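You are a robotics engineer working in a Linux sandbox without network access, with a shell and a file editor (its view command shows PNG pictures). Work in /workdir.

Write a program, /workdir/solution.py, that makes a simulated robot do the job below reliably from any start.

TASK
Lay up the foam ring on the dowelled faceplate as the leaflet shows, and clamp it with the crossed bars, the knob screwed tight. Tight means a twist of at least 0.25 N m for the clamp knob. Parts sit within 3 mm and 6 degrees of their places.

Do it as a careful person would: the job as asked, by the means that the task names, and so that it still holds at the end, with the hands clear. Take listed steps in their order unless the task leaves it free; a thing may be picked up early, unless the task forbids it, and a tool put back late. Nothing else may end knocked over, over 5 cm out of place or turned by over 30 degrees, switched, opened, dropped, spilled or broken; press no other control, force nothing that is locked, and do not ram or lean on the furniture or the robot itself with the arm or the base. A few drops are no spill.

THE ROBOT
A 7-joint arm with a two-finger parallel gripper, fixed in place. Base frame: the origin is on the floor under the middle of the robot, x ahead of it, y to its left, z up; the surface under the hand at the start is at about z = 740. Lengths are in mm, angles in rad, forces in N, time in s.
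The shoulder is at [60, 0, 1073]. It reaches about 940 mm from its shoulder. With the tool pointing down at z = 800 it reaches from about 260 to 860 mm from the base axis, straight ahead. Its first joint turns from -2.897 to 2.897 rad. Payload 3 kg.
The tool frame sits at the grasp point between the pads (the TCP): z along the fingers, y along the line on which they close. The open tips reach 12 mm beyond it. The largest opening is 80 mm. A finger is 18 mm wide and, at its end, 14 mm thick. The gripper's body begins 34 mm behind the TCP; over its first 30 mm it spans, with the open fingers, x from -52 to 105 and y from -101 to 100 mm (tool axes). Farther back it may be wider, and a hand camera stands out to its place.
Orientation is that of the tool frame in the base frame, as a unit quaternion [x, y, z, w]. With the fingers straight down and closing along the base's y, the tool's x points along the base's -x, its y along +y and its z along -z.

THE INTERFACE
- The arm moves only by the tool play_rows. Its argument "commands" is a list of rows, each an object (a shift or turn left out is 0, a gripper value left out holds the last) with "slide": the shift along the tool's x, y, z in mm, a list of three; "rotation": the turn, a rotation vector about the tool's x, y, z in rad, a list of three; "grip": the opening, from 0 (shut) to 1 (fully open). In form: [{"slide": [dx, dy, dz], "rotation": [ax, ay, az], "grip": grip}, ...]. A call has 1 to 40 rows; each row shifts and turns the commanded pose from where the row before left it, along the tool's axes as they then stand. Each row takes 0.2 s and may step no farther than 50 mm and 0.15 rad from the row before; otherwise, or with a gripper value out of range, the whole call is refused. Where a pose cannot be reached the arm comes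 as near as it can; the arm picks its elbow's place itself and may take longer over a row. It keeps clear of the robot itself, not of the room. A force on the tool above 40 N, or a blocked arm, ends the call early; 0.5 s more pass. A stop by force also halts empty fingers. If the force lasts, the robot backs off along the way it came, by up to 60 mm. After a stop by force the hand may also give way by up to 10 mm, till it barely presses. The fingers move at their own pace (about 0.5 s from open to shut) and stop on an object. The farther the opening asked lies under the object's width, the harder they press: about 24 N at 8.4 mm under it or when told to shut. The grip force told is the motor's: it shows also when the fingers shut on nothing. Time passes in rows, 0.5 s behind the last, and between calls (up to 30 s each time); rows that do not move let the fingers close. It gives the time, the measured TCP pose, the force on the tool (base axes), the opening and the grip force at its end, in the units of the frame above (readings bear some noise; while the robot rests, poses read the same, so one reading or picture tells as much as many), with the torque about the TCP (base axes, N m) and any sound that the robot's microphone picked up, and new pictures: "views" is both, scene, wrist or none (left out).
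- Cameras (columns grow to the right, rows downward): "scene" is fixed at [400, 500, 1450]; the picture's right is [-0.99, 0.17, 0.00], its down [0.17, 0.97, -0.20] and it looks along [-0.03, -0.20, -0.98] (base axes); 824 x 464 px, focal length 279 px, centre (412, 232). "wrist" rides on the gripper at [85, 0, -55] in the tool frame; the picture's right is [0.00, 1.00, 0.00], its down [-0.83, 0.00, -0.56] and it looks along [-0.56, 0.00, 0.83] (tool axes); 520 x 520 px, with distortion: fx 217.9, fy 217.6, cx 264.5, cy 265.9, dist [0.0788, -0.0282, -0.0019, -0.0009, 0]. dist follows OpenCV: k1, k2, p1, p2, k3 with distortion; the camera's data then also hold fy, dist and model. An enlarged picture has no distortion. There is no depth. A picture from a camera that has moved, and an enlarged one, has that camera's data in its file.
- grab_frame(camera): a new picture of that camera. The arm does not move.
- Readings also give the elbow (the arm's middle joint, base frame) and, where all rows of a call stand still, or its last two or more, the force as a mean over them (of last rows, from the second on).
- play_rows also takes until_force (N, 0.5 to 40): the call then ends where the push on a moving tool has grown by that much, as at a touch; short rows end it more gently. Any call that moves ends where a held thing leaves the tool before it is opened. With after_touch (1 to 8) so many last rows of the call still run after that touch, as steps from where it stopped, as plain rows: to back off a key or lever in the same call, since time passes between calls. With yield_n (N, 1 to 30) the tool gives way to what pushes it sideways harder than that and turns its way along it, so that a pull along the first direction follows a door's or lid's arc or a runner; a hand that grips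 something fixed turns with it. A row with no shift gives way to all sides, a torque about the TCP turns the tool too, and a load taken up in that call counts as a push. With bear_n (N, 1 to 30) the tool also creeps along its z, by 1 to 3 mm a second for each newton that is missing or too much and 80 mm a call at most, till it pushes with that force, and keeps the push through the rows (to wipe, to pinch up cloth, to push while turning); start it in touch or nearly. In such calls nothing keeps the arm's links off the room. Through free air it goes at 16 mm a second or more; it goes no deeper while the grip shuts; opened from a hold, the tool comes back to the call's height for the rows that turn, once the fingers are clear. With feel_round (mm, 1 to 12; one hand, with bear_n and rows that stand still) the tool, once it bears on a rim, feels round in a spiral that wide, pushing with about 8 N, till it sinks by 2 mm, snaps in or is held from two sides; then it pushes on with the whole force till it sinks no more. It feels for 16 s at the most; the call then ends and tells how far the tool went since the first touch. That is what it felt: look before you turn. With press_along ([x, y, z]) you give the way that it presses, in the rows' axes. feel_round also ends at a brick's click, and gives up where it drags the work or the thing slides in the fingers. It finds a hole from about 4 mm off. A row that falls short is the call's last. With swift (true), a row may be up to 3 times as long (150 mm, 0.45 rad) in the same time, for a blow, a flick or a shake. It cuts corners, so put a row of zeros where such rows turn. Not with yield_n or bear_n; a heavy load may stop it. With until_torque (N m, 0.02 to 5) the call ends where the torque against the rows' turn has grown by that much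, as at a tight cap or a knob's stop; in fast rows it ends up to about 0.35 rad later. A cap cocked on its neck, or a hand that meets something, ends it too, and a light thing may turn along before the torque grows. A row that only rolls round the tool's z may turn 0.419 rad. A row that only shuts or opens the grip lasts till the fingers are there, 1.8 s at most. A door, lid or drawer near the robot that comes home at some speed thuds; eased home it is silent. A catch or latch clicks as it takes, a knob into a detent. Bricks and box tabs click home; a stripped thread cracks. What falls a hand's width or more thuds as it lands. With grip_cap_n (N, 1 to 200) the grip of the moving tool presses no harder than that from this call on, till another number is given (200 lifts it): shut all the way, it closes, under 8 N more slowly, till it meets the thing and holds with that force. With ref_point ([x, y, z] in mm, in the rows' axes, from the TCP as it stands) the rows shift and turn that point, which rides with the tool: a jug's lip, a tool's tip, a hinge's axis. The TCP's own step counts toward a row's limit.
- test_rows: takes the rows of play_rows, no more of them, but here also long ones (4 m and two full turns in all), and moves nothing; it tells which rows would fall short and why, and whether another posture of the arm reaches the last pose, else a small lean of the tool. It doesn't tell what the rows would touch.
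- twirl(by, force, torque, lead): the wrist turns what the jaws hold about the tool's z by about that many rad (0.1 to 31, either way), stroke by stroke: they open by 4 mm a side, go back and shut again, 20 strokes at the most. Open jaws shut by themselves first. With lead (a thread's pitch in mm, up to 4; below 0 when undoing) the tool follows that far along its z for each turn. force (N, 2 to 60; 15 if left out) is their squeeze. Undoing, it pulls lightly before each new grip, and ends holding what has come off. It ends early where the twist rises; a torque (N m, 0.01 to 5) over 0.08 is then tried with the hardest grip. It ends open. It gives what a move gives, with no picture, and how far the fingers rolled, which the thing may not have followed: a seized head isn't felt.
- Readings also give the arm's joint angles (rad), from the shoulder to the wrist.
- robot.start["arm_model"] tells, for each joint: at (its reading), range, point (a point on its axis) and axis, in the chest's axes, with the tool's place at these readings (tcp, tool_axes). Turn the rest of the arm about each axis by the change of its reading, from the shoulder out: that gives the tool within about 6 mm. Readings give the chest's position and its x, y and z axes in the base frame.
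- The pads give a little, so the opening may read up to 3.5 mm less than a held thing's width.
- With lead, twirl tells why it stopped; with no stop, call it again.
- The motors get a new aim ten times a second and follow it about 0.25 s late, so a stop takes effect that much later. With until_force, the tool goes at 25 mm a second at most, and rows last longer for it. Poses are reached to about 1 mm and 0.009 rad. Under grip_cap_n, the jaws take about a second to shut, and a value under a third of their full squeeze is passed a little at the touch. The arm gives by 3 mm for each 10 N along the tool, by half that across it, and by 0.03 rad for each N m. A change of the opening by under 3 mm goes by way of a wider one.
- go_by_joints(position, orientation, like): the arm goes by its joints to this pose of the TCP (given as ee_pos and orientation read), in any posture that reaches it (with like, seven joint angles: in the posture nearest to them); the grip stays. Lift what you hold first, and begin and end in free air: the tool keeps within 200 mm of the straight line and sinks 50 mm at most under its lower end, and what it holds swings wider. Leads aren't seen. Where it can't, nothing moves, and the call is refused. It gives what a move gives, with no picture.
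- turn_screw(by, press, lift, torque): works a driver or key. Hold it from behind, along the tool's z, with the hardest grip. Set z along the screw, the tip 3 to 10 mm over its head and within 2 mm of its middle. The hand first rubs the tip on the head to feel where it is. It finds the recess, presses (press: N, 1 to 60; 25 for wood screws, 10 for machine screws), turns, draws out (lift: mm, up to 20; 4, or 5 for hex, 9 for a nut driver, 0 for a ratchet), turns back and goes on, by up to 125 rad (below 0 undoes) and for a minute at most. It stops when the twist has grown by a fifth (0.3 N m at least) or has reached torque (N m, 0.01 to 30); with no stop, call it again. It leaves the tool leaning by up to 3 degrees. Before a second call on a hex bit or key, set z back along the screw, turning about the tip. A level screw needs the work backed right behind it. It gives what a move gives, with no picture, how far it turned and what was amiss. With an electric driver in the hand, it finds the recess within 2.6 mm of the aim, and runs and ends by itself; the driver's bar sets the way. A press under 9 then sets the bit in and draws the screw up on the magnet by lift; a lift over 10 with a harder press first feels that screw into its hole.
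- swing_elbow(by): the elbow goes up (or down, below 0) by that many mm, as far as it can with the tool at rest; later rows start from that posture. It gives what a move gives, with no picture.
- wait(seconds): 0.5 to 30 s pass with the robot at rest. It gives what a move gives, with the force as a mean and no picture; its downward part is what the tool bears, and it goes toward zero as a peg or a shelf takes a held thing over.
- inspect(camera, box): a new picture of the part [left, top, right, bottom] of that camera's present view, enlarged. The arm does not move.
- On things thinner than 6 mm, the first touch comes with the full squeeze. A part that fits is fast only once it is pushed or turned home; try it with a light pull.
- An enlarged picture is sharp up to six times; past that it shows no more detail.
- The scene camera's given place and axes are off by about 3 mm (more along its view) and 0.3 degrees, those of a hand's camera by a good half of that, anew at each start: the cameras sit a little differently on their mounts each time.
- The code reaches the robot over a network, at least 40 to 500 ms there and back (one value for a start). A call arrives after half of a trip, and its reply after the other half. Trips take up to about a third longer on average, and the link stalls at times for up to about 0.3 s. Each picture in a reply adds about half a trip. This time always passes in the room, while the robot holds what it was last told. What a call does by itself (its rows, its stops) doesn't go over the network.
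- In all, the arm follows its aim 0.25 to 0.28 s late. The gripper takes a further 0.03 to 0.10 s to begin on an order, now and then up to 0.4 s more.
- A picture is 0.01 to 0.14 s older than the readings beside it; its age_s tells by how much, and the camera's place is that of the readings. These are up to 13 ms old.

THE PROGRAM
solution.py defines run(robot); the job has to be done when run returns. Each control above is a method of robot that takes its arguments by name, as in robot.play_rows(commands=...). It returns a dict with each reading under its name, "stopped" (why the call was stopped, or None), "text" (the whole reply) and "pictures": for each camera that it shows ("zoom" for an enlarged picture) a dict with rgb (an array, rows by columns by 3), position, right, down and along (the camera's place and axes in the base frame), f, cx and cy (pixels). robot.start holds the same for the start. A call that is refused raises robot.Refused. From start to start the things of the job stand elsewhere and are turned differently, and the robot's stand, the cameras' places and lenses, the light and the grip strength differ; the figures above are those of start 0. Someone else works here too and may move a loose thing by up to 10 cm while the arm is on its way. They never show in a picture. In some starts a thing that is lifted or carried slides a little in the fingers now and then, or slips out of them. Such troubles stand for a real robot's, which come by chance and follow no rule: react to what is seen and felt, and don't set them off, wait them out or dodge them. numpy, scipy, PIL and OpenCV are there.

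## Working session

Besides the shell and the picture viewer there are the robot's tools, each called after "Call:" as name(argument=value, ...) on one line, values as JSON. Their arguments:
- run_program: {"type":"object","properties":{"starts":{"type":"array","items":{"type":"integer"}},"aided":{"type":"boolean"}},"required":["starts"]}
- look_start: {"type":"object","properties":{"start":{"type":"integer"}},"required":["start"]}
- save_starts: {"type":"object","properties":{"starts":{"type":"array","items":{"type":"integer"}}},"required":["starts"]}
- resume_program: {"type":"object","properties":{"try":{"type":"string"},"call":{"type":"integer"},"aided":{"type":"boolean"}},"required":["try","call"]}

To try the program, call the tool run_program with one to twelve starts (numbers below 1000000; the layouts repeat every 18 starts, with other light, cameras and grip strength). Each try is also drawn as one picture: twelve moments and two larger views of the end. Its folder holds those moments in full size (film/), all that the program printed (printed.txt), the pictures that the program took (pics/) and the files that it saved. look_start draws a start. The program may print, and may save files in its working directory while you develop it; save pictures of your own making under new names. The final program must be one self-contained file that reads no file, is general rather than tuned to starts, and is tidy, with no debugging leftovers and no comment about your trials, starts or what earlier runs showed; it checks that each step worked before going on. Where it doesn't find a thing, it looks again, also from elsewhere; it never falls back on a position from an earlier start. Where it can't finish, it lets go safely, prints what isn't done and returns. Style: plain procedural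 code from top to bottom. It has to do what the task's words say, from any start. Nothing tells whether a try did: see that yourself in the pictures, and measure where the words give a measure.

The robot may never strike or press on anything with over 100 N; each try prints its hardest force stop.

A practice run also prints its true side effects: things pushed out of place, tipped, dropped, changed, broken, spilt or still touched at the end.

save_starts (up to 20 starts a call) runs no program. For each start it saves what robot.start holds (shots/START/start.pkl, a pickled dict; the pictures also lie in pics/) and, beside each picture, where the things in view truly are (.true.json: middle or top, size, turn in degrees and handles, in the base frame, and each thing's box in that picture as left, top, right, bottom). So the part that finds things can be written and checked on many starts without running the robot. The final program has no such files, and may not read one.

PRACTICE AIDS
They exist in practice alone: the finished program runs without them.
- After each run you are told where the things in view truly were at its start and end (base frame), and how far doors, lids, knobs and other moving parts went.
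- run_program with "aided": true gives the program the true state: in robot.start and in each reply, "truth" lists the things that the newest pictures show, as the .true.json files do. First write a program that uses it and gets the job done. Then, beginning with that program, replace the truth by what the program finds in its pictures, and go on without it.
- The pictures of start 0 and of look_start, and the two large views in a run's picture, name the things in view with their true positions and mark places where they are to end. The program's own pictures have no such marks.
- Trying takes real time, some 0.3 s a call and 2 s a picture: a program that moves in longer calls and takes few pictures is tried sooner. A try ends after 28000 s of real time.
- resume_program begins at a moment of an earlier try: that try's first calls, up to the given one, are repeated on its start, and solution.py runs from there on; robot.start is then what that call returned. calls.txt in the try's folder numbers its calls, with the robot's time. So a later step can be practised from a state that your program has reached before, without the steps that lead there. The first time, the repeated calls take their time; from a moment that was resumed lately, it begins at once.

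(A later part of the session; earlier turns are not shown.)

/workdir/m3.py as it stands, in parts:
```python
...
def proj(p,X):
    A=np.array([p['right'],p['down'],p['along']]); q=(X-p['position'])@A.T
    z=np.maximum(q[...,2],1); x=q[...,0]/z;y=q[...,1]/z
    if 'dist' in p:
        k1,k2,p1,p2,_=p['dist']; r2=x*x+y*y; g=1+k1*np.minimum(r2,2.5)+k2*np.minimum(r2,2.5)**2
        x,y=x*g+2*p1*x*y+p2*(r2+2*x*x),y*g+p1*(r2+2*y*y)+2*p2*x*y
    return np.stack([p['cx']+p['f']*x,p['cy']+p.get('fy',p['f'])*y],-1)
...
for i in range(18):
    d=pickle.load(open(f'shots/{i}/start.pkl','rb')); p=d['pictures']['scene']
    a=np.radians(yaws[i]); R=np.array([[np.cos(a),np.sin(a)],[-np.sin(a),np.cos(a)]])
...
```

```bash
mkdir -p /workdir/src; cd /workdir/src; cat > a_kit.py <<'EOF'
"""Lay up the foam ring on the dowelled faceplate and clamp it, in the leaflet's order.

Lengths are in mm, angles in rad. A pose is a 4x4 matrix in the base frame. A part's own frame lies in its top
face, z up: at its hole, or for a foam segment at the centre of the ring, with x through the segment's middle.
"""
import cv2
import numpy as np
from scipy import ndimage
from scipy.spatial.transform import Rotation

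# ---------------------------------------------------------------- the kit and the robot

STEPS = ['prop'] + ['green'] * 4 + ['cream'] * 4 + ['pink'] * 4 + ['plain', 'blue', 'washer', 'knob']
SEGMENTS = {'green': (109.0, 30.0), 'cream': (105.0, 15.0), 'pink': (101.0, 30.0)}    # outer radius, holes' degrees
ROUNDS = {'prop': 17.0, 'washer': 16.0, 'knob': 22.0}                                 # outer radius
BARS = ('plain', 'blue')
HEIGHT = dict(prop=75.0, green=25.0, cream=25.0, pink=25.0, plain=20.0, blue=20.0, washer=10.0, knob=28.0)
SEAT = dict(prop=75.0, green=25.0, cream=50.0, pink=75.0, plain=95.0, blue=95.0, washer=105.0, knob=133.0)
RING_INNER, SEGMENT_HOLE, STUD_HOLE = 63.1, 4.8, 5.8
BAR_HALF_LENGTH, BAR_HALF_WIDTH, NOTCH_HALF = 100.0, 17.0, 17.9
PLATE_RADIUS, PLATE_HEIGHT, DOWEL_HEIGHT, STUD_HEIGHT = 120.0, 21.0, 90.0, 122.5
DOWEL_ANGLES = np.radians([quarter + side for quarter in (0, 90, 180, 270) for side in (-15, 15)])
DOWELS = 84.1 * np.c_[np.cos(DOWEL_ANGLES), np.sin(DOWEL_ANGLES)]
THREAD_PITCH, KNOB_TORQUE = 1.5, 0.45

# Hue (degrees) and range of saturation in the plane of log(R/G), log(B/G), against the grey of the table.
COLOURS = dict(green=(-160, 0.18, 2.0), cream=(-70, 0.10, 0.42), pink=(-5, 0.18, 0.9), blue=(135, 0.22, 3.0),
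               plain=(-58, 0.30, 1.3), prop=(-58, 0.30, 1.3), plate=(-33, 0.35, 1.5))

TABLE_GUESS = 740.0
SHOULDER = np.array([60.0, 0.0, 1073.0])
WRIST_NEAR, WRIST_FAR = 222.0, 709.0        # usable distances from the shoulder to the wrist
YAW_RANGE = (-1.75, 3.3)                    # usable yaw of the tool against the arm's direction
CAMERA_PLACE = np.array([85.0, -1.0, -55.5])
CAMERA_AXES = np.array([[0.0, 1.0, 0.0], [-0.827, 0.0, -0.562], [-0.562, 0.0, 0.827]])
UP = np.array([0.0, 0.0, 1.0])

job = {}    # what is known of the arm, the table and the parts


# ---------------------------------------------------------------- poses

def pose(place=(0, 0, 0), turn=(0, 0, 0)):
    matrix = np.eye(4)
    matrix[:3, :3] = cv2.Rodrigues(np.array(turn, float))[0]
    matrix[:3, 3] = place
    return matrix


def flat(x, y, z, yaw=0.0):
    return pose((x, y, z), (0, 0, yaw))


def tool_down(place, yaw, pitch=0.0):
    """Fingers down, the camera behind them as seen along yaw; a positive pitch swings the tips backward."""
    return flat(*place, yaw) @ pose(turn=(0, np.pi + pitch, 0))


def shifted(matrix, shift):
    return pose(shift) @ matrix


def raised(matrix, height):
    return shifted(matrix, (0, 0, height))


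def at_height(matrix, z):
    return raised(matrix, z - matrix[2, 3])


def inverse(matrix):
    return np.linalg.inv(matrix)


def apply(matrix, points):
    return np.asarray(points, float) @ matrix[:3, :3].T + matrix[:3, 3]


def turn_of(matrix):
    return Rotation.from_matrix(matrix[:3, :3]).as_rotvec()


def angle_between(a, b):
    return np.linalg.norm(turn_of(inverse(a) @ b))


def yaw_of(matrix):
    return np.arctan2(matrix[1, 0], matrix[0, 0])


def lean_of(matrix):
    return np.arccos(min(1.0, abs(matrix[2, 2])))


def direction(angle):
    return np.array([np.cos(angle), np.sin(angle), 0.0])


def polar(place):
    x, y = np.asarray(place[:2]) - SHOULDER[:2]
    return np.hypot(x, y), np.arctan2(y, x)


def lean_and_yaw(tool):
    """Splits the tool's orientation into its lean from straight down and its yaw, unwound as the wrist has it."""
    axis = np.cross(-UP, tool[:3, 2])
    lean = axis / max(np.linalg.norm(axis), 1e-9) * np.arccos(np.clip(-tool[2, 2], -1, 1))
    upright = pose(turn=-lean) @ tool
    middle = polar(tool[:3, 3])[1] + np.mean(YAW_RANGE)
    yaw = np.arctan2(-upright[1, 0], -upright[0, 0])
    return lean, middle + (yaw - middle + np.pi) % (2 * np.pi) - np.pi


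def wrist_turn(tool):
    return lean_and_yaw(tool)[1] - polar(tool[:3, 3])[1]


def in_reach(tool):
    flange = tool[:3, 3] - 207.0 * tool[:3, 2] - SHOULDER
    along = flange @ tool[:3, 2]
    across = np.linalg.norm(flange - along * tool[:3, 2])
    return WRIST_NEAR < np.hypot(along, across - 88.0) < WRIST_FAR and YAW_RANGE[0] < wrist_turn(tool) < YAW_RANGE[1]


# ---------------------------------------------------------------- shapes

def own_middle(kind):
    """The middle of the part's top face, in its own frame."""
    return np.array([0.92 * (SEGMENTS[kind][0] + RING_INNER) / 2 if kind in SEGMENTS else 0.0, 0.0, 0.0])


def middle(kind, where):
    return apply(where, own_middle(kind))


def outline_distance(kind, x, y):
    """Signed distance from the part's outline as seen from above, in its own frame."""
    if kind in SEGMENTS:
        radius = np.hypot(x, y)
        a, b = np.maximum(radius - SEGMENTS[kind][0], RING_INNER - radius), (np.abs(y) - x) * np.sqrt(0.5)
    elif kind in BARS:
        a, b = np.abs(x) - BAR_HALF_LENGTH, np.abs(y) - BAR_HALF_WIDTH
    else:
        return np.hypot(x, y) - ROUNDS.get(kind, PLATE_RADIUS)
    return beyond_both(a, b)


def beyond_both(a, b):
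    return np.hypot(np.maximum(a, 0), np.maximum(b, 0)) + np.minimum(np.maximum(a, b), 0)


def arc_edge(centre, radius, count, span=np.pi, outward=1, cap=1):
    """Edge samples, one to a row: point, tangent, normal of the side face, normal of the top or bottom face."""
    angles = np.linspace(-span, span, count, endpoint=span < np.pi)
    radial = np.c_[np.cos(angles), np.sin(angles), np.zeros(count)]
    return np.c_[centre + radius * radial, np.cross(UP, radial), outward * radial, np.tile(cap * UP, (count, 1))]


def line_edge(start, end, count, side, cap=1):
    tangent = np.subtract(end, start) / np.linalg.norm(np.subtract(end, start))
    return np.c_[np.linspace(start, end, count), np.tile(np.r_[tangent, side, cap * UP], (count, 1))]


def hole_edge(centre, radius, cap=1):
    return arc_edge(centre, radius, 20, outward=0, cap=cap)


def segment_edges(kind):
    outer, holes = SEGMENTS[kind]
    edges = []
    for z, cap in ((0.0, 1), (-HEIGHT[kind], -1)):
        edges += [arc_edge((0, 0, z), outer, 36, 0.74, 1, cap), arc_edge((0, 0, z), RING_INNER, 24, 0.72, -1, cap)]
        for side in (-1, 1):
            along, out = direction(side * np.pi / 4), direction(side * 3 * np.pi / 4)
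            origin = z * UP - 0.5 * out
            edges.append(line_edge(origin + (RING_INNER + 3) * along, origin + (outer - 3) * along, 14, out, cap))
            edges.append(hole_edge(z * UP + np.hypot(*DOWELS[0]) * direction(side * np.radians(holes)),
                                   SEGMENT_HOLE, cap))
    return edges


def bar_edges(kind):
    length, width, notched = BAR_HALF_LENGTH, BAR_HALF_WIDTH, 1 if kind == 'plain' else -1
    edges = []
    for z, cap in ((0.0, 1), (-HEIGHT[kind], -1)):
        floor = -HEIGHT[kind] / 2 if cap == notched else z
        edges.append(hole_edge((0, 0, floor), STUD_HOLE, cap))
        for s in (-1, 1):
            edges += [line_edge((e * 21, s * width, z), (e * 97, s * width, z), 16, (0, s, 0), cap) for e in (-1, 1)]
            edges.append(line_edge((-14, s * width, floor), (14, s * width, floor), 6, (0, s, 0), cap))
            edges.append(line_edge((s * length, -14, z), (s * length, 14, z), 14, (s, 0, 0), cap))
            if cap == notched:
                edges.append(line_edge((s * NOTCH_HALF, -14, z), (s * NOTCH_HALF, 14, z), 10, (-s, 0, 0), cap))
    return edges


def round_edges(kind):
    radius, depth = ROUNDS[kind], 16.0 if kind == 'knob' else HEIGHT[kind]
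    hole = 5.3 if kind == 'knob' else STUD_HOLE
    return [arc_edge((0, 0, 0), radius, 48), hole_edge((0, 0, 0), hole),
            arc_edge((0, 0, -depth), radius, 48, cap=-1), hole_edge((0, 0, -HEIGHT[kind]), hole, -1)]


EDGES = {kind: np.vstack(segment_edges(kind)) for kind in SEGMENTS}
EDGES.update({kind: np.vstack(bar_edges(kind)) for kind in BARS})
EDGES.update({kind: np.vstack(round_edges(kind)) for kind in ROUNDS})
EDGES['rim'] = arc_edge((0, 0, 0), PLATE_RADIUS, 90)
EDGES['tips'] = np.vstack([arc_edge((x, y, DOWEL_HEIGHT), 2.1, 12) for x, y in DOWELS])
EDGES['plate'] = np.vstack([EDGES['rim'], EDGES['tips'], arc_edge((0, 0, STUD_HEIGHT), 4.0, 16)])


def box_points(low, high, spacing=8.0):
    axes = [np.linspace(a, b, int(np.ceil((b - a) / spacing)) + 1) for a, b in zip(low, high)]
    points = np.stack(np.meshgrid(*axes), -1).reshape(-1, 3)
    return points[((points == low) | (points == high)).any(1)]


def finger_boxes(opening):
    boxes = []
    for inner, outer, near, far in ((0, 14, -8, 12), (4, 21, -21, -8), (4, 27, -34, -21)):
        inner, outer = inner + opening / 2, outer + opening / 2
        boxes += [((-9, inner, near), (9, outer, far)), ((-9, -outer, near), (9, -inner, far))]
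    return boxes


HAND_BODY = np.vstack([box_points((-21, -101, -50), (21, 101, -34), 7.0),
                       box_points((-31, -104, -100), (31, 104, -55), 15.0),
                       box_points((-53, -35, -100), (-31, 35, -55), 12.0),
                       box_points((72, -16, -80), (108, 16, -40)),
                       box_points((31, -8, -100), (85, 8, -66), 12.0),
                       box_points((-65, -90, -190), (65, 90, -105), 30.0)])


def finger_points(opening):
    return np.vstack([box_points(low, high, 7.0) for low, high in finger_boxes(opening)])


EOF
cat > b_arm.py <<'EOF'
# ---------------------------------------------------------------- the arm

def tool_now():
    reading = job['reading']
    return pose(reading['ee_pos'], Rotation.from_quat(reading['orientation']).as_rotvec())


def note(reading, aim=None):
    """Takes in a reply and keeps track of the commanded pose. Tells whether the arm got to the aim."""
    job['reading'] = reading
    tool = tool_now()
    arrived = (aim is not None and not reading['stopped'] and np.linalg.norm(tool[:3, 3] - aim[:3, 3]) < 4.5
               and angle_between(tool, aim) < 0.03)
    job['aim'] = aim if arrived else tool
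    return arrived


def rows_between(start, end, step):
    turn = turn_of(inverse(start) @ end)
    shift = end[:3, 3] - start[:3, 3]
    count = int(max(1, np.ceil(np.linalg.norm(shift) / step), np.ceil(np.linalg.norm(turn) / 0.14)))
    axes = [(start @ pose(turn=turn * i / count))[:3, :3] for i in range(count)]
    return [{'slide': (a.T @ shift / count).tolist(), 'rotation': (turn / count).tolist()} for a in axes]


def follow(path, step=45.0, opening=None, **options):
    """Moves the tool through the poses of the path. Tells whether it got to the last one."""
    rows, aims = [], []
    aim = job['aim']
    for end in path:
        for row in rows_between(aim, end, step):
            aim = aim @ pose(row['slide'], row['rotation'])
            rows.append(row)
            aims.append(aim)
    if opening is not None:
        rows[0]['grip'] = min(opening / 80.0, 1.0)
    for first in range(0, len(rows), 40):
        reply = job['robot'].play_rows(commands=rows[first:first + 40], **options)
        if not note(reply, aims[first:first + 40][-1]):
            return False
    return True


def set_grip(opening):
    note(job['robot'].play_rows(commands=[{'grip': min(opening / 80.0, 1.0)}]), job['aim'])
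    return job['reading']['opening']


def level_path(start, end):
    """Straight from pose to pose, round the zone too near the shoulder, the wrist turning within its range."""
    (lean_a, yaw_a), (lean_b, yaw_b) = lean_and_yaw(start), lean_and_yaw(end)
    nearest = min(polar(start[:3, 3])[0], polar(end[:3, 3])[0], 360.0)
    count = int(max(1, np.ceil(np.linalg.norm(end[:3, 3] - start[:3, 3]) / 38), np.ceil(abs(yaw_b - yaw_a) / 0.125),
                    np.ceil(np.linalg.norm(lean_b - lean_a) / 0.06)))
    path = []
    for share in np.arange(1, count + 1) / count:
        place = start[:3, 3] + share * (end[:3, 3] - start[:3, 3])
        radius, azimuth = polar(place)
        place = place + max(0.0, nearest - radius) * direction(azimuth)
        path.append(pose(place, lean_a + share * (lean_b - lean_a)) @ tool_down((0, 0, 0), yaw_a + share * (yaw_b - yaw_a)))
    return path


def travel_height(hanging=15.0):
    return job['table'] + PLATE_HEIGHT + STUD_HEIGHT + hanging + 25.0


def go_to(target, hanging=15.0, opening=None):
    """Up, across above the stud with what hangs under the tool, and down to the target."""
    start, height = job['aim'], travel_height(hanging)
    if np.linalg.norm(target[:2, 3] - start[:2, 3]) < 25 and angle_between(start, target) < 0.3:
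        return follow([target], opening=opening)
    job['aim'] = shifted(start, 0.3 * (tool_now()[:3, 3] - start[:3, 3]))
    if start[2, 3] < height - 5 and not follow([at_height(start, height)]):
        return False
    path = level_path(job['aim'], at_height(target, max(height, target[2, 3])))
    return follow(path + [path[-1], target] if target[2, 3] < height else path, opening=opening)


EOF
cat > c_vision.py <<'EOF'
# ---------------------------------------------------------------- pictures

def make_view(picture, on_hand):
    """An undistorted picture with its camera, its colour gradients and the mask of what the hand leaves free."""
    placed = pose(picture['position'])
    placed[:3, :3] = Rotation.from_matrix(np.c_[picture['right'], picture['down'], picture['along']]).as_matrix()
    rgb = np.asarray(picture['rgb'], np.float32)
    smooth = cv2.GaussianBlur(np.log(rgb + 20), (0, 0), 0.8)
    view = dict(given=placed, camera=placed @ job['mount'] if on_hand else placed, f=picture['f'],
                centre=np.array([picture['cx'], picture['cy']]), log=np.log(cv2.GaussianBlur(rgb, (0, 0), 0.7) + 3),
                dx=cv2.Sobel(smooth, cv2.CV_32F, 1, 0) / 8, dy=cv2.Sobel(smooth, cv2.CV_32F, 0, 1) / 8,
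                free=np.zeros(rgb.shape[:2], np.float32))
    view['noise'] = max(0.003, float(np.median(np.linalg.norm(view['dx'], axis=2))))
    view['free'][2:-2, 2:-2] = 1
    if on_hand:
        view['free'][max(0, int(picture['cy'] + 0.78 * picture['f'])):] = 0
        for low, high in finger_boxes(job['reading']['opening']):
            corners = project(view, apply(tool_now(), box_points(np.array(low) - 1.0, np.array(high) + 1.0, 99)))[0]
            cv2.fillConvexPoly(view['free'], cv2.convexHull(np.round(corners).astype(np.int32)), 0)
    return view


def take_view(points=None):
    """A picture from the hand's camera, enlarged to these points."""
    box = [0, 0, 520, 520]
    if points is not None:
        seen = (apply(inverse(tool_now()), points) - CAMERA_PLACE) @ CAMERA_AXES.T
        pixels = np.clip(265 + 222 * seen[:, :2] / np.maximum(seen[:, 2:], 10), 0, (520, 455))
        half = np.clip(np.ptp(pixels, axis=0).max() / 2 + 8, 45, 260)
        centre = np.clip((pixels.min(0) + pixels.max(0)) / 2, half, 520 - half)
        box = [int(v) for v in (*(centre - half), *(centre + half))]
    return make_view(job['robot'].inspect(camera='wrist', box=box)['pictures']['zoom'], True)


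def surroundings(kind, where, margin):
    points = apply(where, EDGES[kind][::5, :3])
    return np.vstack([points + shift for shift in margin * np.vstack([np.eye(3)[:2], -np.eye(3)[:2]])])


def project(view, points, camera=None):
    camera = view['camera'] if camera is None else camera
    seen = (points - camera[:3, 3]) @ camera[:3, :3]
    depth = np.maximum(seen[..., 2], 1.0)
    return view['centre'] + view['f'] * seen[..., :2] / depth[..., None], depth


def sample(image, pixels):
    pixels = np.clip(pixels, -9, 9999).astype(np.float32)
    return cv2.remap(image, pixels[..., 0], pixels[..., 1], cv2.INTER_LINEAR)


def on_plane(view, image, grid, z):
    """The image as it lies on the level plane at z, at the grid's points."""
    return sample(image, project(view, np.dstack([grid, np.full(grid.shape[:2], z)]))[0])


def make_grid(centre, half, cell):
    steps = np.arange(-np.ceil(half / cell), np.ceil(half / cell) + 1) * cell
    return np.stack(np.meshgrid(centre[0] + steps, centre[1] + steps), -1)


# ---------------------------------------------------------------- fitting a shape to the edges in a picture

def match_edges(view, edges, where, span):
    """For each visible sample of the edges: the picture's best edge within span mm, and how far off it lies."""
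    axes = where[:3, :3].T
    points = apply(where, edges[:, :3])
    sight = view['camera'][:3, 3] - points
    sight /= np.linalg.norm(sight, axis=1)[:, None]
    facing = np.maximum((edges[:, 6:9] @ axes * sight).sum(1), (edges[:, 9:12] @ axes * sight).sum(1))
    pixels, depth = project(view, points)
    seen = (facing > 0.1) & (depth > 15) & (sample(view['free'], pixels[None])[0] > 0.9)
    if seen.sum() < 8:
        return None
    pixels, scale = pixels[seen], view['f'] / depth[seen]
    along = project(view, points[seen] + 0.2 * edges[seen, 3:6] @ axes)[0] - pixels
    along /= np.linalg.norm(along, axis=1)[:, None] + 1e-9
    across = np.c_[-along[:, 1], along[:, 0]]
    reach = np.maximum(span * scale, 1.5)
    steps = np.linspace(-1, 1, 2 * int(np.clip(reach.max(), 8, 40)) + 1)
    probes = pixels[:, None] + across[:, None] * (reach[:, None] * steps)[..., None]
    dx, dy = sample(view['dx'], probes), sample(view['dy'], probes)
    slope = [np.linalg.norm(dx * d[:, :1, None] + dy * d[:, 1:, None], axis=2) for d in (across, along)]
    strength = (slope[0] - 0.7 * slope[1]) * sample(view['free'], probes)
    peaks = (strength[:, 1:-1] >= strength[:, :-2]) & (strength[:, 1:-1] >= strength[:, 2:])
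    best = 1 + np.argmax(peaks * np.sqrt(np.maximum(strength[:, 1:-1], 0)) * np.exp(-steps[1:-1] ** 2), axis=1)
    row = np.arange(len(best))
    before, peak, after = (strength[row, best + i] for i in (-1, 0, 1))
    between = np.clip((after - before) / (2 * (2 * peak - before - after) + 1e-9), -0.5, 0.5)
    off = (steps[best] + between * (steps[1] - steps[0])) * reach
    found = peaks[row, best - 1] & (peak > 2.5 * view['noise'])
    return dict(seen=seen, points=edges[seen, :3][found], pixels=(pixels + across * off[:, None])[found],
                across=across[found], spread=np.maximum(0.35 * span * scale, 0.5)[found],
                agrees=found & (np.abs(off) < np.maximum(0.6 * scale, 0.9)))


def edge_misfit(view, match, where, camera=None):
    pixels = project(view, apply(where, match['points']), camera)[0]
    return ((pixels - match['pixels']) * match['across']).sum(1) / match['spread']


def robust_solve(misfit, values, leeway):
    """A few steps of least squares that ignore outliers; each value is held to zero within its leeway."""
    free = np.flatnonzero(leeway)
    nudges = np.eye(len(values))[free] * leeway * 1e-3
    values = values.copy()
    for _ in range(3):
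        errors = misfit(values)
        slopes = np.array([(misfit(values + nudge) - errors) / 1e-3 for nudge in nudges])
        weighted = slopes / (1 + errors ** 2)
        step = np.linalg.solve(weighted @ slopes.T + np.eye(len(free)), weighted @ errors + values[free] / leeway[free])
        values[free] -= step * leeway[free]
    return values


def fit_shape(view, kind, guess, leeway, spans=(5, 3, 2, 1.2, 0.8)):
    """Fits the pose, free by leeway (shifts and turns in the part's axes). Gives it with the share of edges met."""
    pivot, values, where = pose(own_middle(kind)), np.zeros(6), guess
    before, after = guess @ pivot, inverse(pivot)
    for span in spans:
        match = match_edges(view, EDGES[kind], where, span)
        if match is None or len(match['points']) < 8:
            return where, 0.0
        values = robust_solve(lambda v: edge_misfit(view, match, before @ pose(v[:3], v[3:]) @ after),
                              values, np.array(leeway, float))
        where = before @ pose(values[:3], values[3:]) @ after
    return where, edges_met(view, kind, where)


def edges_met(view, kind, where):
    match = match_edges(view, EDGES[kind], where, 1.0)
    return 0.0 if match is None else match['agrees'].sum() / max(len(match['agrees']), 0.25 * len(EDGES[kind]))


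def lying_leeway(kind):
    return (10, 10, 0, 0, 0, 0 if kind in ROUNDS or kind == 'rim' else 0.2)


# ---------------------------------------------------------------- finding things

def grey_of(view, grid):
    """The table's colour: the median of the duller half of what lies at the grid's points."""
    colours = on_plane(view, view['log'], grid, job['table'])[on_plane(view, view['free'], grid, job['table']) > 0.9]
    tint = np.linalg.norm(colours - colours.mean(1, keepdims=True), axis=1)
    return np.median(colours[tint <= np.median(tint)], axis=0)


def colour_map(view, kind, grey):
    """For each pixel, from 0 to 1: how much it looks like this kind of part."""
    colours = view['log'] - grey
    red, blue = colours[..., 0] - colours[..., 1], colours[..., 2] - colours[..., 1]
    saturation = np.hypot(red, blue)
    if kind == 'knob':
        return np.clip((-0.4 - colours.mean(2)) / 0.25, 0, 1) * np.clip((0.35 - saturation) / 0.1, 0, 1)
    if kind == 'washer':
        return np.clip((0.2 - saturation) / 0.05, 0, 1) * np.clip((colours.mean(2) + 0.7) / 0.2, 0, 1)
    hue, least, most = COLOURS[kind]
    off_hue = np.abs((np.degrees(np.arctan2(blue, red)) - hue + 180) % 360 - 180)
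    width = 20 if kind in ('plain', 'prop', 'plate') else 30
    return np.clip(np.minimum((width - off_hue) / 8, np.minimum(saturation / least - 0.8, 1.2 - saturation / most) / 0.25), 0, 1)


def best_places(score, count, least, apart):
    peaks = np.argwhere((score == ndimage.maximum_filter(score, apart)) & (score > least))
    return sorted(map(tuple, peaks), key=lambda index: -score[index])[:count]


def outline_guesses(view, kind, colour, grid, bottom, top):
    """Poses at which the part's outline fits the patches that have its colour both at its top and at its foot."""
    cell = grid[0, 1, 0] - grid[0, 0, 0]
    free = np.minimum(on_plane(view, view['free'], grid, top), on_plane(view, view['free'], grid, bottom + 3))
    filled = np.minimum(on_plane(view, colour, grid, top), on_plane(view, colour, grid, bottom + 3))
    filled = filled * free + 0.25 * (1 - free)
    patch = make_grid((0, 0), (ROUNDS.get(kind) or (120 if kind == 'plate' else 100)) + 15, cell)
    turns = np.radians(np.arange(0, 360 if kind in SEGMENTS else 180 if kind in BARS else 1, 5))
    scores = []
    for turn in turns:
        own = patch @ flat(0, 0, 0, turn)[:2, :2] + own_middle(kind)[:2]
        distance = outline_distance(kind, own[..., 0], own[..., 1])
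        inside, border = distance < -1, (distance > 2) & (distance < 14)
        scores.append(cv2.filter2D(filled, -1, (inside / inside.sum() - border / border.sum()).astype(np.float32)))
    scores = np.array(scores)
    return [flat(*grid[index], top, turns[scores[:, index[0], index[1]].argmax()]) @ pose(-own_middle(kind))
            for index in best_places(scores.max(0), 6, 0.4, int(50 / cell))]


def ring_guesses(view, kind, centre, half, top):
    """Poses at which the picture shows the round part's rim with the hole inside it."""
    grid = make_grid(centre, half, 1.25)
    shade = cv2.GaussianBlur(on_plane(view, view['log'].mean(2), grid, top), (0, 0), 0.7)
    dx, dy = cv2.Sobel(shade, cv2.CV_32F, 1, 0) / 8, cv2.Sobel(shade, cv2.CV_32F, 0, 1) / 8
    score = on_plane(view, view['free'], grid, top)
    for radius in (ROUNDS[kind], STUD_HOLE):
        total = np.zeros_like(shade)
        for angle in np.arange(24) * np.pi / 12:
            x, y, _ = direction(angle).astype(np.float32)
            slope = np.clip(np.abs(dx * x + dy * y) - 0.7 * np.abs(dy * x - dx * y), 0, 0.03) / 0.03
            total += np.roll(slope, (-round(radius * y / 1.25), -round(radius * x / 1.25)), (0, 1))
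        score = score * total / 24
    return [flat(*grid[index], top) for index in best_places(score, 8, 0.12, 15)]


def colour_share(view, kind, colour, where):
    """How much of the visible top face has the part's colour."""
    own = make_grid(own_middle(kind), 100 if kind not in ROUNDS else 20, 4.0).reshape(-1, 2)
    own = own[(outline_distance(kind, *own.T) < -3) & (np.hypot(*own.T) > 8)]
    pixels = project(view, apply(where, np.c_[own, np.zeros(len(own))]))[0][None]
    free = sample(view['free'], pixels)
    return (sample(colour, pixels) * free).sum() / max(free.sum(), 0.6 * len(own))


def find_parts(view, kind, centre, half):
    """The parts of this kind that lie on the table within half of the centre, as (pose, share of edges met)."""
    colour, top = colour_map(view, kind, job['grey']), job['table'] + HEIGHT[kind]
    if kind == 'washer':
        guesses = ring_guesses(view, kind, centre, half, top)
    else:
        guesses = outline_guesses(view, kind, colour, make_grid(centre, half, 3.0), job['table'], top)
    found = []
    for guess in guesses:
        where, met = fit_shape(view, kind, guess, lying_leeway(kind))
        place = middle(kind, where)
        if (met > 0.6 and colour_share(view, kind, colour, where) > 0.6 and is_open_table(place)
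                and all(np.linalg.norm(place - middle(kind, other)) > 20 for other, _ in found)):
            found.append((where, met))
    return found


def is_open_table(place):
    beside_plate = np.linalg.norm(place[:2] - job['plate'][:2, 3]) > PLATE_RADIUS + 5
    return beside_plate and leaflet_distance(np.array([[*place[:2], job['table']]]))[0] > 5 and polar(place)[0] < 1000


def leaflet_distance(points):
    """How far the points are from the leaflet, which leans back from its foot."""
    if job['leaflet'] is None:
        return np.full(len(points), 999.0)
    own = apply(inverse(job['plate']), points)
    ahead = job['leaflet'][:, 0] + 0.35 * np.maximum(own[:, 2:] + PLATE_HEIGHT, 0) - own[:, :1]
    distance = beyond_both(0.94 * ahead, np.abs(job['leaflet'][:, 1] - own[:, 1:2]) - 6).min(1)
    return np.where(own[:, 2] < 300, distance, 999.0)


def find_leaflet(view):
    """Turns the plate's frame so that its x points at the leaflet, and notes the leaflet's foot."""
    colours = view['log'] - job['grey']
    paper = ((colours.mean(2) > 0.22) & (np.ptp(colours, axis=2) < 0.2)) * view['free']
    own = np.stack(np.meshgrid(np.arange(140.0, 460, 2), np.arange(-440.0, 441, 4)), -1)
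    best = 0
    for quarter in range(4):
        plate = job['plate'] @ flat(0, 0, 0, quarter * np.pi / 2)
        if plate[:3, 0] @ direction(polar(plate[:3, 3])[1]) < 0:
            continue
        mask = (on_plane(view, paper, own @ plate[:2, :2].T + plate[:2, 3], job['table']) > 0.5).astype(np.uint8)
        mask = cv2.morphologyEx(mask, cv2.MORPH_CLOSE, np.ones((3, 5)))
        mask = cv2.morphologyEx(ndimage.binary_fill_holes(mask).astype(np.uint8), cv2.MORPH_OPEN, np.ones((21, 15)))
        rows = np.flatnonzero(mask.any(1))
        if len(rows) > 50 and mask.sum() > best:
            best, chosen, foot = mask.sum(), plate, own[rows, mask[rows].argmax(1)][::3]
    if best:
        job['plate'], job['leaflet'] = chosen, foot
    return best > 0


EOF
cat > d_plate.py <<'EOF'
# ---------------------------------------------------------------- the faceplate and the table

def plate_guesses(view):
    grid = make_grid((300, 0), 800, 6.0)
    near = grid[np.hypot(*(grid - (500, 0)).transpose(2, 0, 1)) < 600][None, ::5]
    colour = colour_map(view, 'plate', grey_of(view, near))
    top = job['table'] + PLATE_HEIGHT
    return [guess for guess in outline_guesses(view, 'plate', colour, grid, top - 8, top)
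            if 300 < polar(guess[:3, 3])[0] < 750]


def view_plate(plate, turn, pitch):
    """Looks at the plate with the wrist turned and pitched so."""
    tool = tool_down((0, 0, 0), polar(plate[:3, 3])[1] + turn, pitch)
    place = plate[:3, 3] + 70 * UP - apply(tool, CAMERA_PLACE + 235 * (CAMERA_AXES[2] - 0.15 * CAMERA_AXES[1]))
    go_to(shifted(tool, place), opening=80)
    return take_view(surroundings('plate', plate, 20))


def fit_plate(view, guess):
    """Fits the plate by its rim, and then its turn by the dowels' tips."""
    rim = fit_shape(view, 'rim', guess, (30, 30, 10, 0, 0, 0), (20, 10, 5, 2, 1))[0]
    shade = view['log'][..., 1]
    turns = np.radians(np.arange(-45, 45, 0.5))
    tips = np.array([apply(rim @ flat(0, 0, 0, turn), np.c_[DOWELS, np.full(8, DOWEL_HEIGHT)]) for turn in turns])
    light = cv2.GaussianBlur(shade, (0, 0), 4) - cv2.GaussianBlur(shade, (0, 0), 9)
    score = np.minimum(sample(light, project(view, tips)[0]), 0.15).sum(1)
    fits = [fit_shape(view, 'plate', rim @ flat(0, 0, 0, turns[index[0]]), (3, 3, 4, 0.01, 0.01, 0.05), (3, 2, 1.2, 0.8))
            for index in best_places(score, 4, -9, 7)]
    where = max(fits, key=lambda fit: fit[1])[0]
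    return where, edges_met(view, 'tips', where)


def calibrate(views, fits):
    """Solves for the plate's pose and the camera's seat on its mount, from views all round the plate."""
    first = flat(*fits[0][:3, 3], yaw_of(fits[0]))
    values = np.zeros(10)
    for span in (2.0, 1.2, 0.8):
        matches = [match_edges(view, EDGES['plate'], fit, span) for view, fit in zip(views, fits)]

        def misfit(v):
            plate, mount = first @ flat(*v[:4]), pose(v[4:7], v[7:])
            return np.concatenate([edge_misfit(view, match, plate, view['given'] @ mount)
                                   for view, match in zip(views, matches)])

        for _ in range(4):
            values = robust_solve(misfit, values, np.array([20, 20, 20, 0.1, 3, 3, 4, 0.006, 0.006, 0.006]))
    job['plate'], job['mount'] = first @ flat(*values[:4]), pose(values[4:7], values[7:])
    job['table'] = job['plate'][2, 3] - PLATE_HEIGHT
    for view in views:
        view['camera'] = view['given'] @ job['mount']
    return min(edges_met(view, 'tips', job['plate']) for view in views)


def measure_plate(guess):
    views, fits = [], []
    for turn, pitch in ((0.0, 0.5), (-1.3, 0.0), (1.3, -0.2), (2.9, 0.0), (0.6, 0.15)):
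        view = view_plate(guess, turn, pitch)
        where, met = fit_plate(view, guess)
        if met > 0.5:
            views.append(view)
            fits.append(where)
            guess = flat(*where[:3, 3], yaw_of(where))
        elif not views:
            return False
    if len(views) < 4 or calibrate(views, fits) < 0.5:
        return False
    ring = arc_edge(job['plate'][:3, 3], PLATE_RADIUS + 25, 200)[None, :, :2]
    job['grey'] = np.median([grey_of(view, ring) for view in views], axis=0)
    return True


def look_over(place, height):
    """A wide picture of the table round this place, from about that height."""
    radius, azimuth = polar(place)
    tool = np.clip(radius - 0.25 * height + 70, 400, 660) * direction(azimuth) + SHOULDER
    go_to(tool_down((*tool[:2], job['table'] + height - 70), azimuth, 0.2), opening=80)
    return take_view()


def locate_plate():
    """Finds the plate in the scene camera's picture, or else by looking round with the hand's camera."""
    for azimuth in (None, 0.0, 0.8, -0.8, None):
        if azimuth is None:
            view = make_view(job['robot'].grab_frame(camera='scene')['pictures']['scene'], False)
        else:
            view = look_over(SHOULDER + 500 * direction(azimuth), 430)
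        if any(measure_plate(guess) for guess in plate_guesses(view)[:2]):
            return True
    return False


def kinds_left():
    return list(dict.fromkeys(STEPS[len(job['placed']):]))


def update_parts(view, centre, half):
    """Brings the list of loose parts up to date with what this picture shows round the centre."""
    for kind in kinds_left():
        known = [part for part in job['parts'] if part['kind'] == kind]
        for where, met in find_parts(view, kind, centre, half):
            place = middle(kind, where)
            same = [part for part in known if np.linalg.norm(middle(kind, part['pose']) - place) < 25]
            part = same[0] if same else dict(kind=kind)
            part.update(pose=where, met=met, view=view)
            if not same:
                job['parts'].append(part)
        for part in known:
            points = apply(part['pose'], EDGES[kind][:, :3])
            in_sight = sample(view['free'], project(view, points)[0][None]).mean() > 0.85
            gone = colour_share(view, kind, colour_map(view, kind, job['grey']), part['pose']) < 0.5
            if part['view'] is not view and in_sight and (gone or edges_met(view, kind, part['pose']) < 0.3):
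                forget(part)


def forget(part):
    job['parts'] = [other for other in job['parts'] if other is not part]


def missing_kinds():
    left = STEPS[len(job['placed']):]
    return [kind for kind in kinds_left() if sum(part['kind'] == kind for part in job['parts']) < left.count(kind)]


def survey(enough):
    """Looks over the table, from high up and then from nearer, till enough() holds."""
    places = [(90, 0, 420), (90, 400, 420), (90, -400, 420)]
    places += [(ahead, side, 300) for ahead in (200, -40) for side in (0, 270, -270, 520, -520)]
    for ahead, side, height in places:
        place = apply(job['plate'], (ahead, side, 0))
        view = look_over(place, height)
        if job['leaflet'] is None and side == 0:
            find_leaflet(view)
        update_parts(view, place, 0.95 * height)
        if enough():
            return True
    return False


EOF
cat > run_survey.py <<'EOF'
def run(robot):
    job.update(robot=robot, table=TABLE_GUESS, mount=np.eye(4), leaflet=None, parts=[], placed=[])
    note(robot.start)
    print('plate', locate_plate(), job['plate'][:3,3], np.degrees(yaw_of(job['plate'])), 'mount', job['mount'][:3,3], turn_of(job['mount']), 'grey', job['grey'])
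    n = [0]
    def enough():
        n[0] += 1
        return n[0] >= 3 and not missing_kinds() or n[0] >= 5
    survey(enough)
    print('leaflet', None if job['leaflet'] is None else job['leaflet'][::4].tolist(), np.degrees(yaw_of(job['plate'])))
    print('missing', missing_kinds(), n)
    print([(p['kind'], np.round(middle(p['kind'], p['pose'])[:2]).tolist(), round(float(p['met']), 2)) for p in job['parts']])
EOF
cat > debug.py <<'EOF'


# ---- development hooks
import pickle as _pickle, time as _time
np.set_printoptions(precision=3, suppress=True, linewidth=200)
_views = []
_make_view = make_view
def make_view(picture, on_hand):
    view = _make_view(picture, on_hand)
    view['n'] = len(_views)
    _views.append(dict(picture=dict(picture), on_hand=on_hand, reading={k: job['reading'][k] for k in ('t', 'ee_pos', 'orientation', 'opening')},
                       job={k: job[k] for k in job if k in ('table', 'mount', 'plate', 'grey', 'leaflet')}, placed=list(job['placed'])))
    _views[-1]['picture']['rgb'] = cv2.imencode('.png', picture['rgb'])[1]
    return view
_run = run
def run(robot):
    t0 = _time.process_time()
    try:
        _run(robot)
    finally:
        _pickle.dump(_views, open('views.pkl', 'wb'))
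        print('cpu', round(_time.process_time() - t0), 'views', len(_views))
EOF
cat a_kit.py b_arm.py c_vision.py d_plate.py > ../lib.py; cd ..; cat > t1.py <<'EOF'
import pickle,numpy as np,lib
from lib import *
np.set_printoptions(precision=2,suppress=True,linewidth=200)
job.update(table=740.,mount=np.eye(4))
for i in range(18):
    d=pickle.load(open(f'shots/{i}/start.pkl','rb'))
    v=make_view(d['pictures']['scene'],False)
    print(i,[g[:2,3] for g in plate_guesses(v)])
EOF
python3 t1.py
```

```text
0 [array([420., 258.])]
1 [array([360., 444.])]
2 [array([ 516., -156.])]
3 [array([366., 306.])]
4 [array([462., 258.])]
5 [array([468., 216.])]
6 [array([ 438., -150.])]
7 [array([414., 258.])]
8 [array([420., 312.])]
9 [array([504., 288.])]
10 [array([432., 372.])]
11 [array([ 480., -114.])]
12 [array([ 312., -420.])]
13 [array([360., 384.])]
14 [array([420., 270.])]
15 [array([426., 258.])]
16 [array([546., -42.])]
17 [array([432., 294.])]
```

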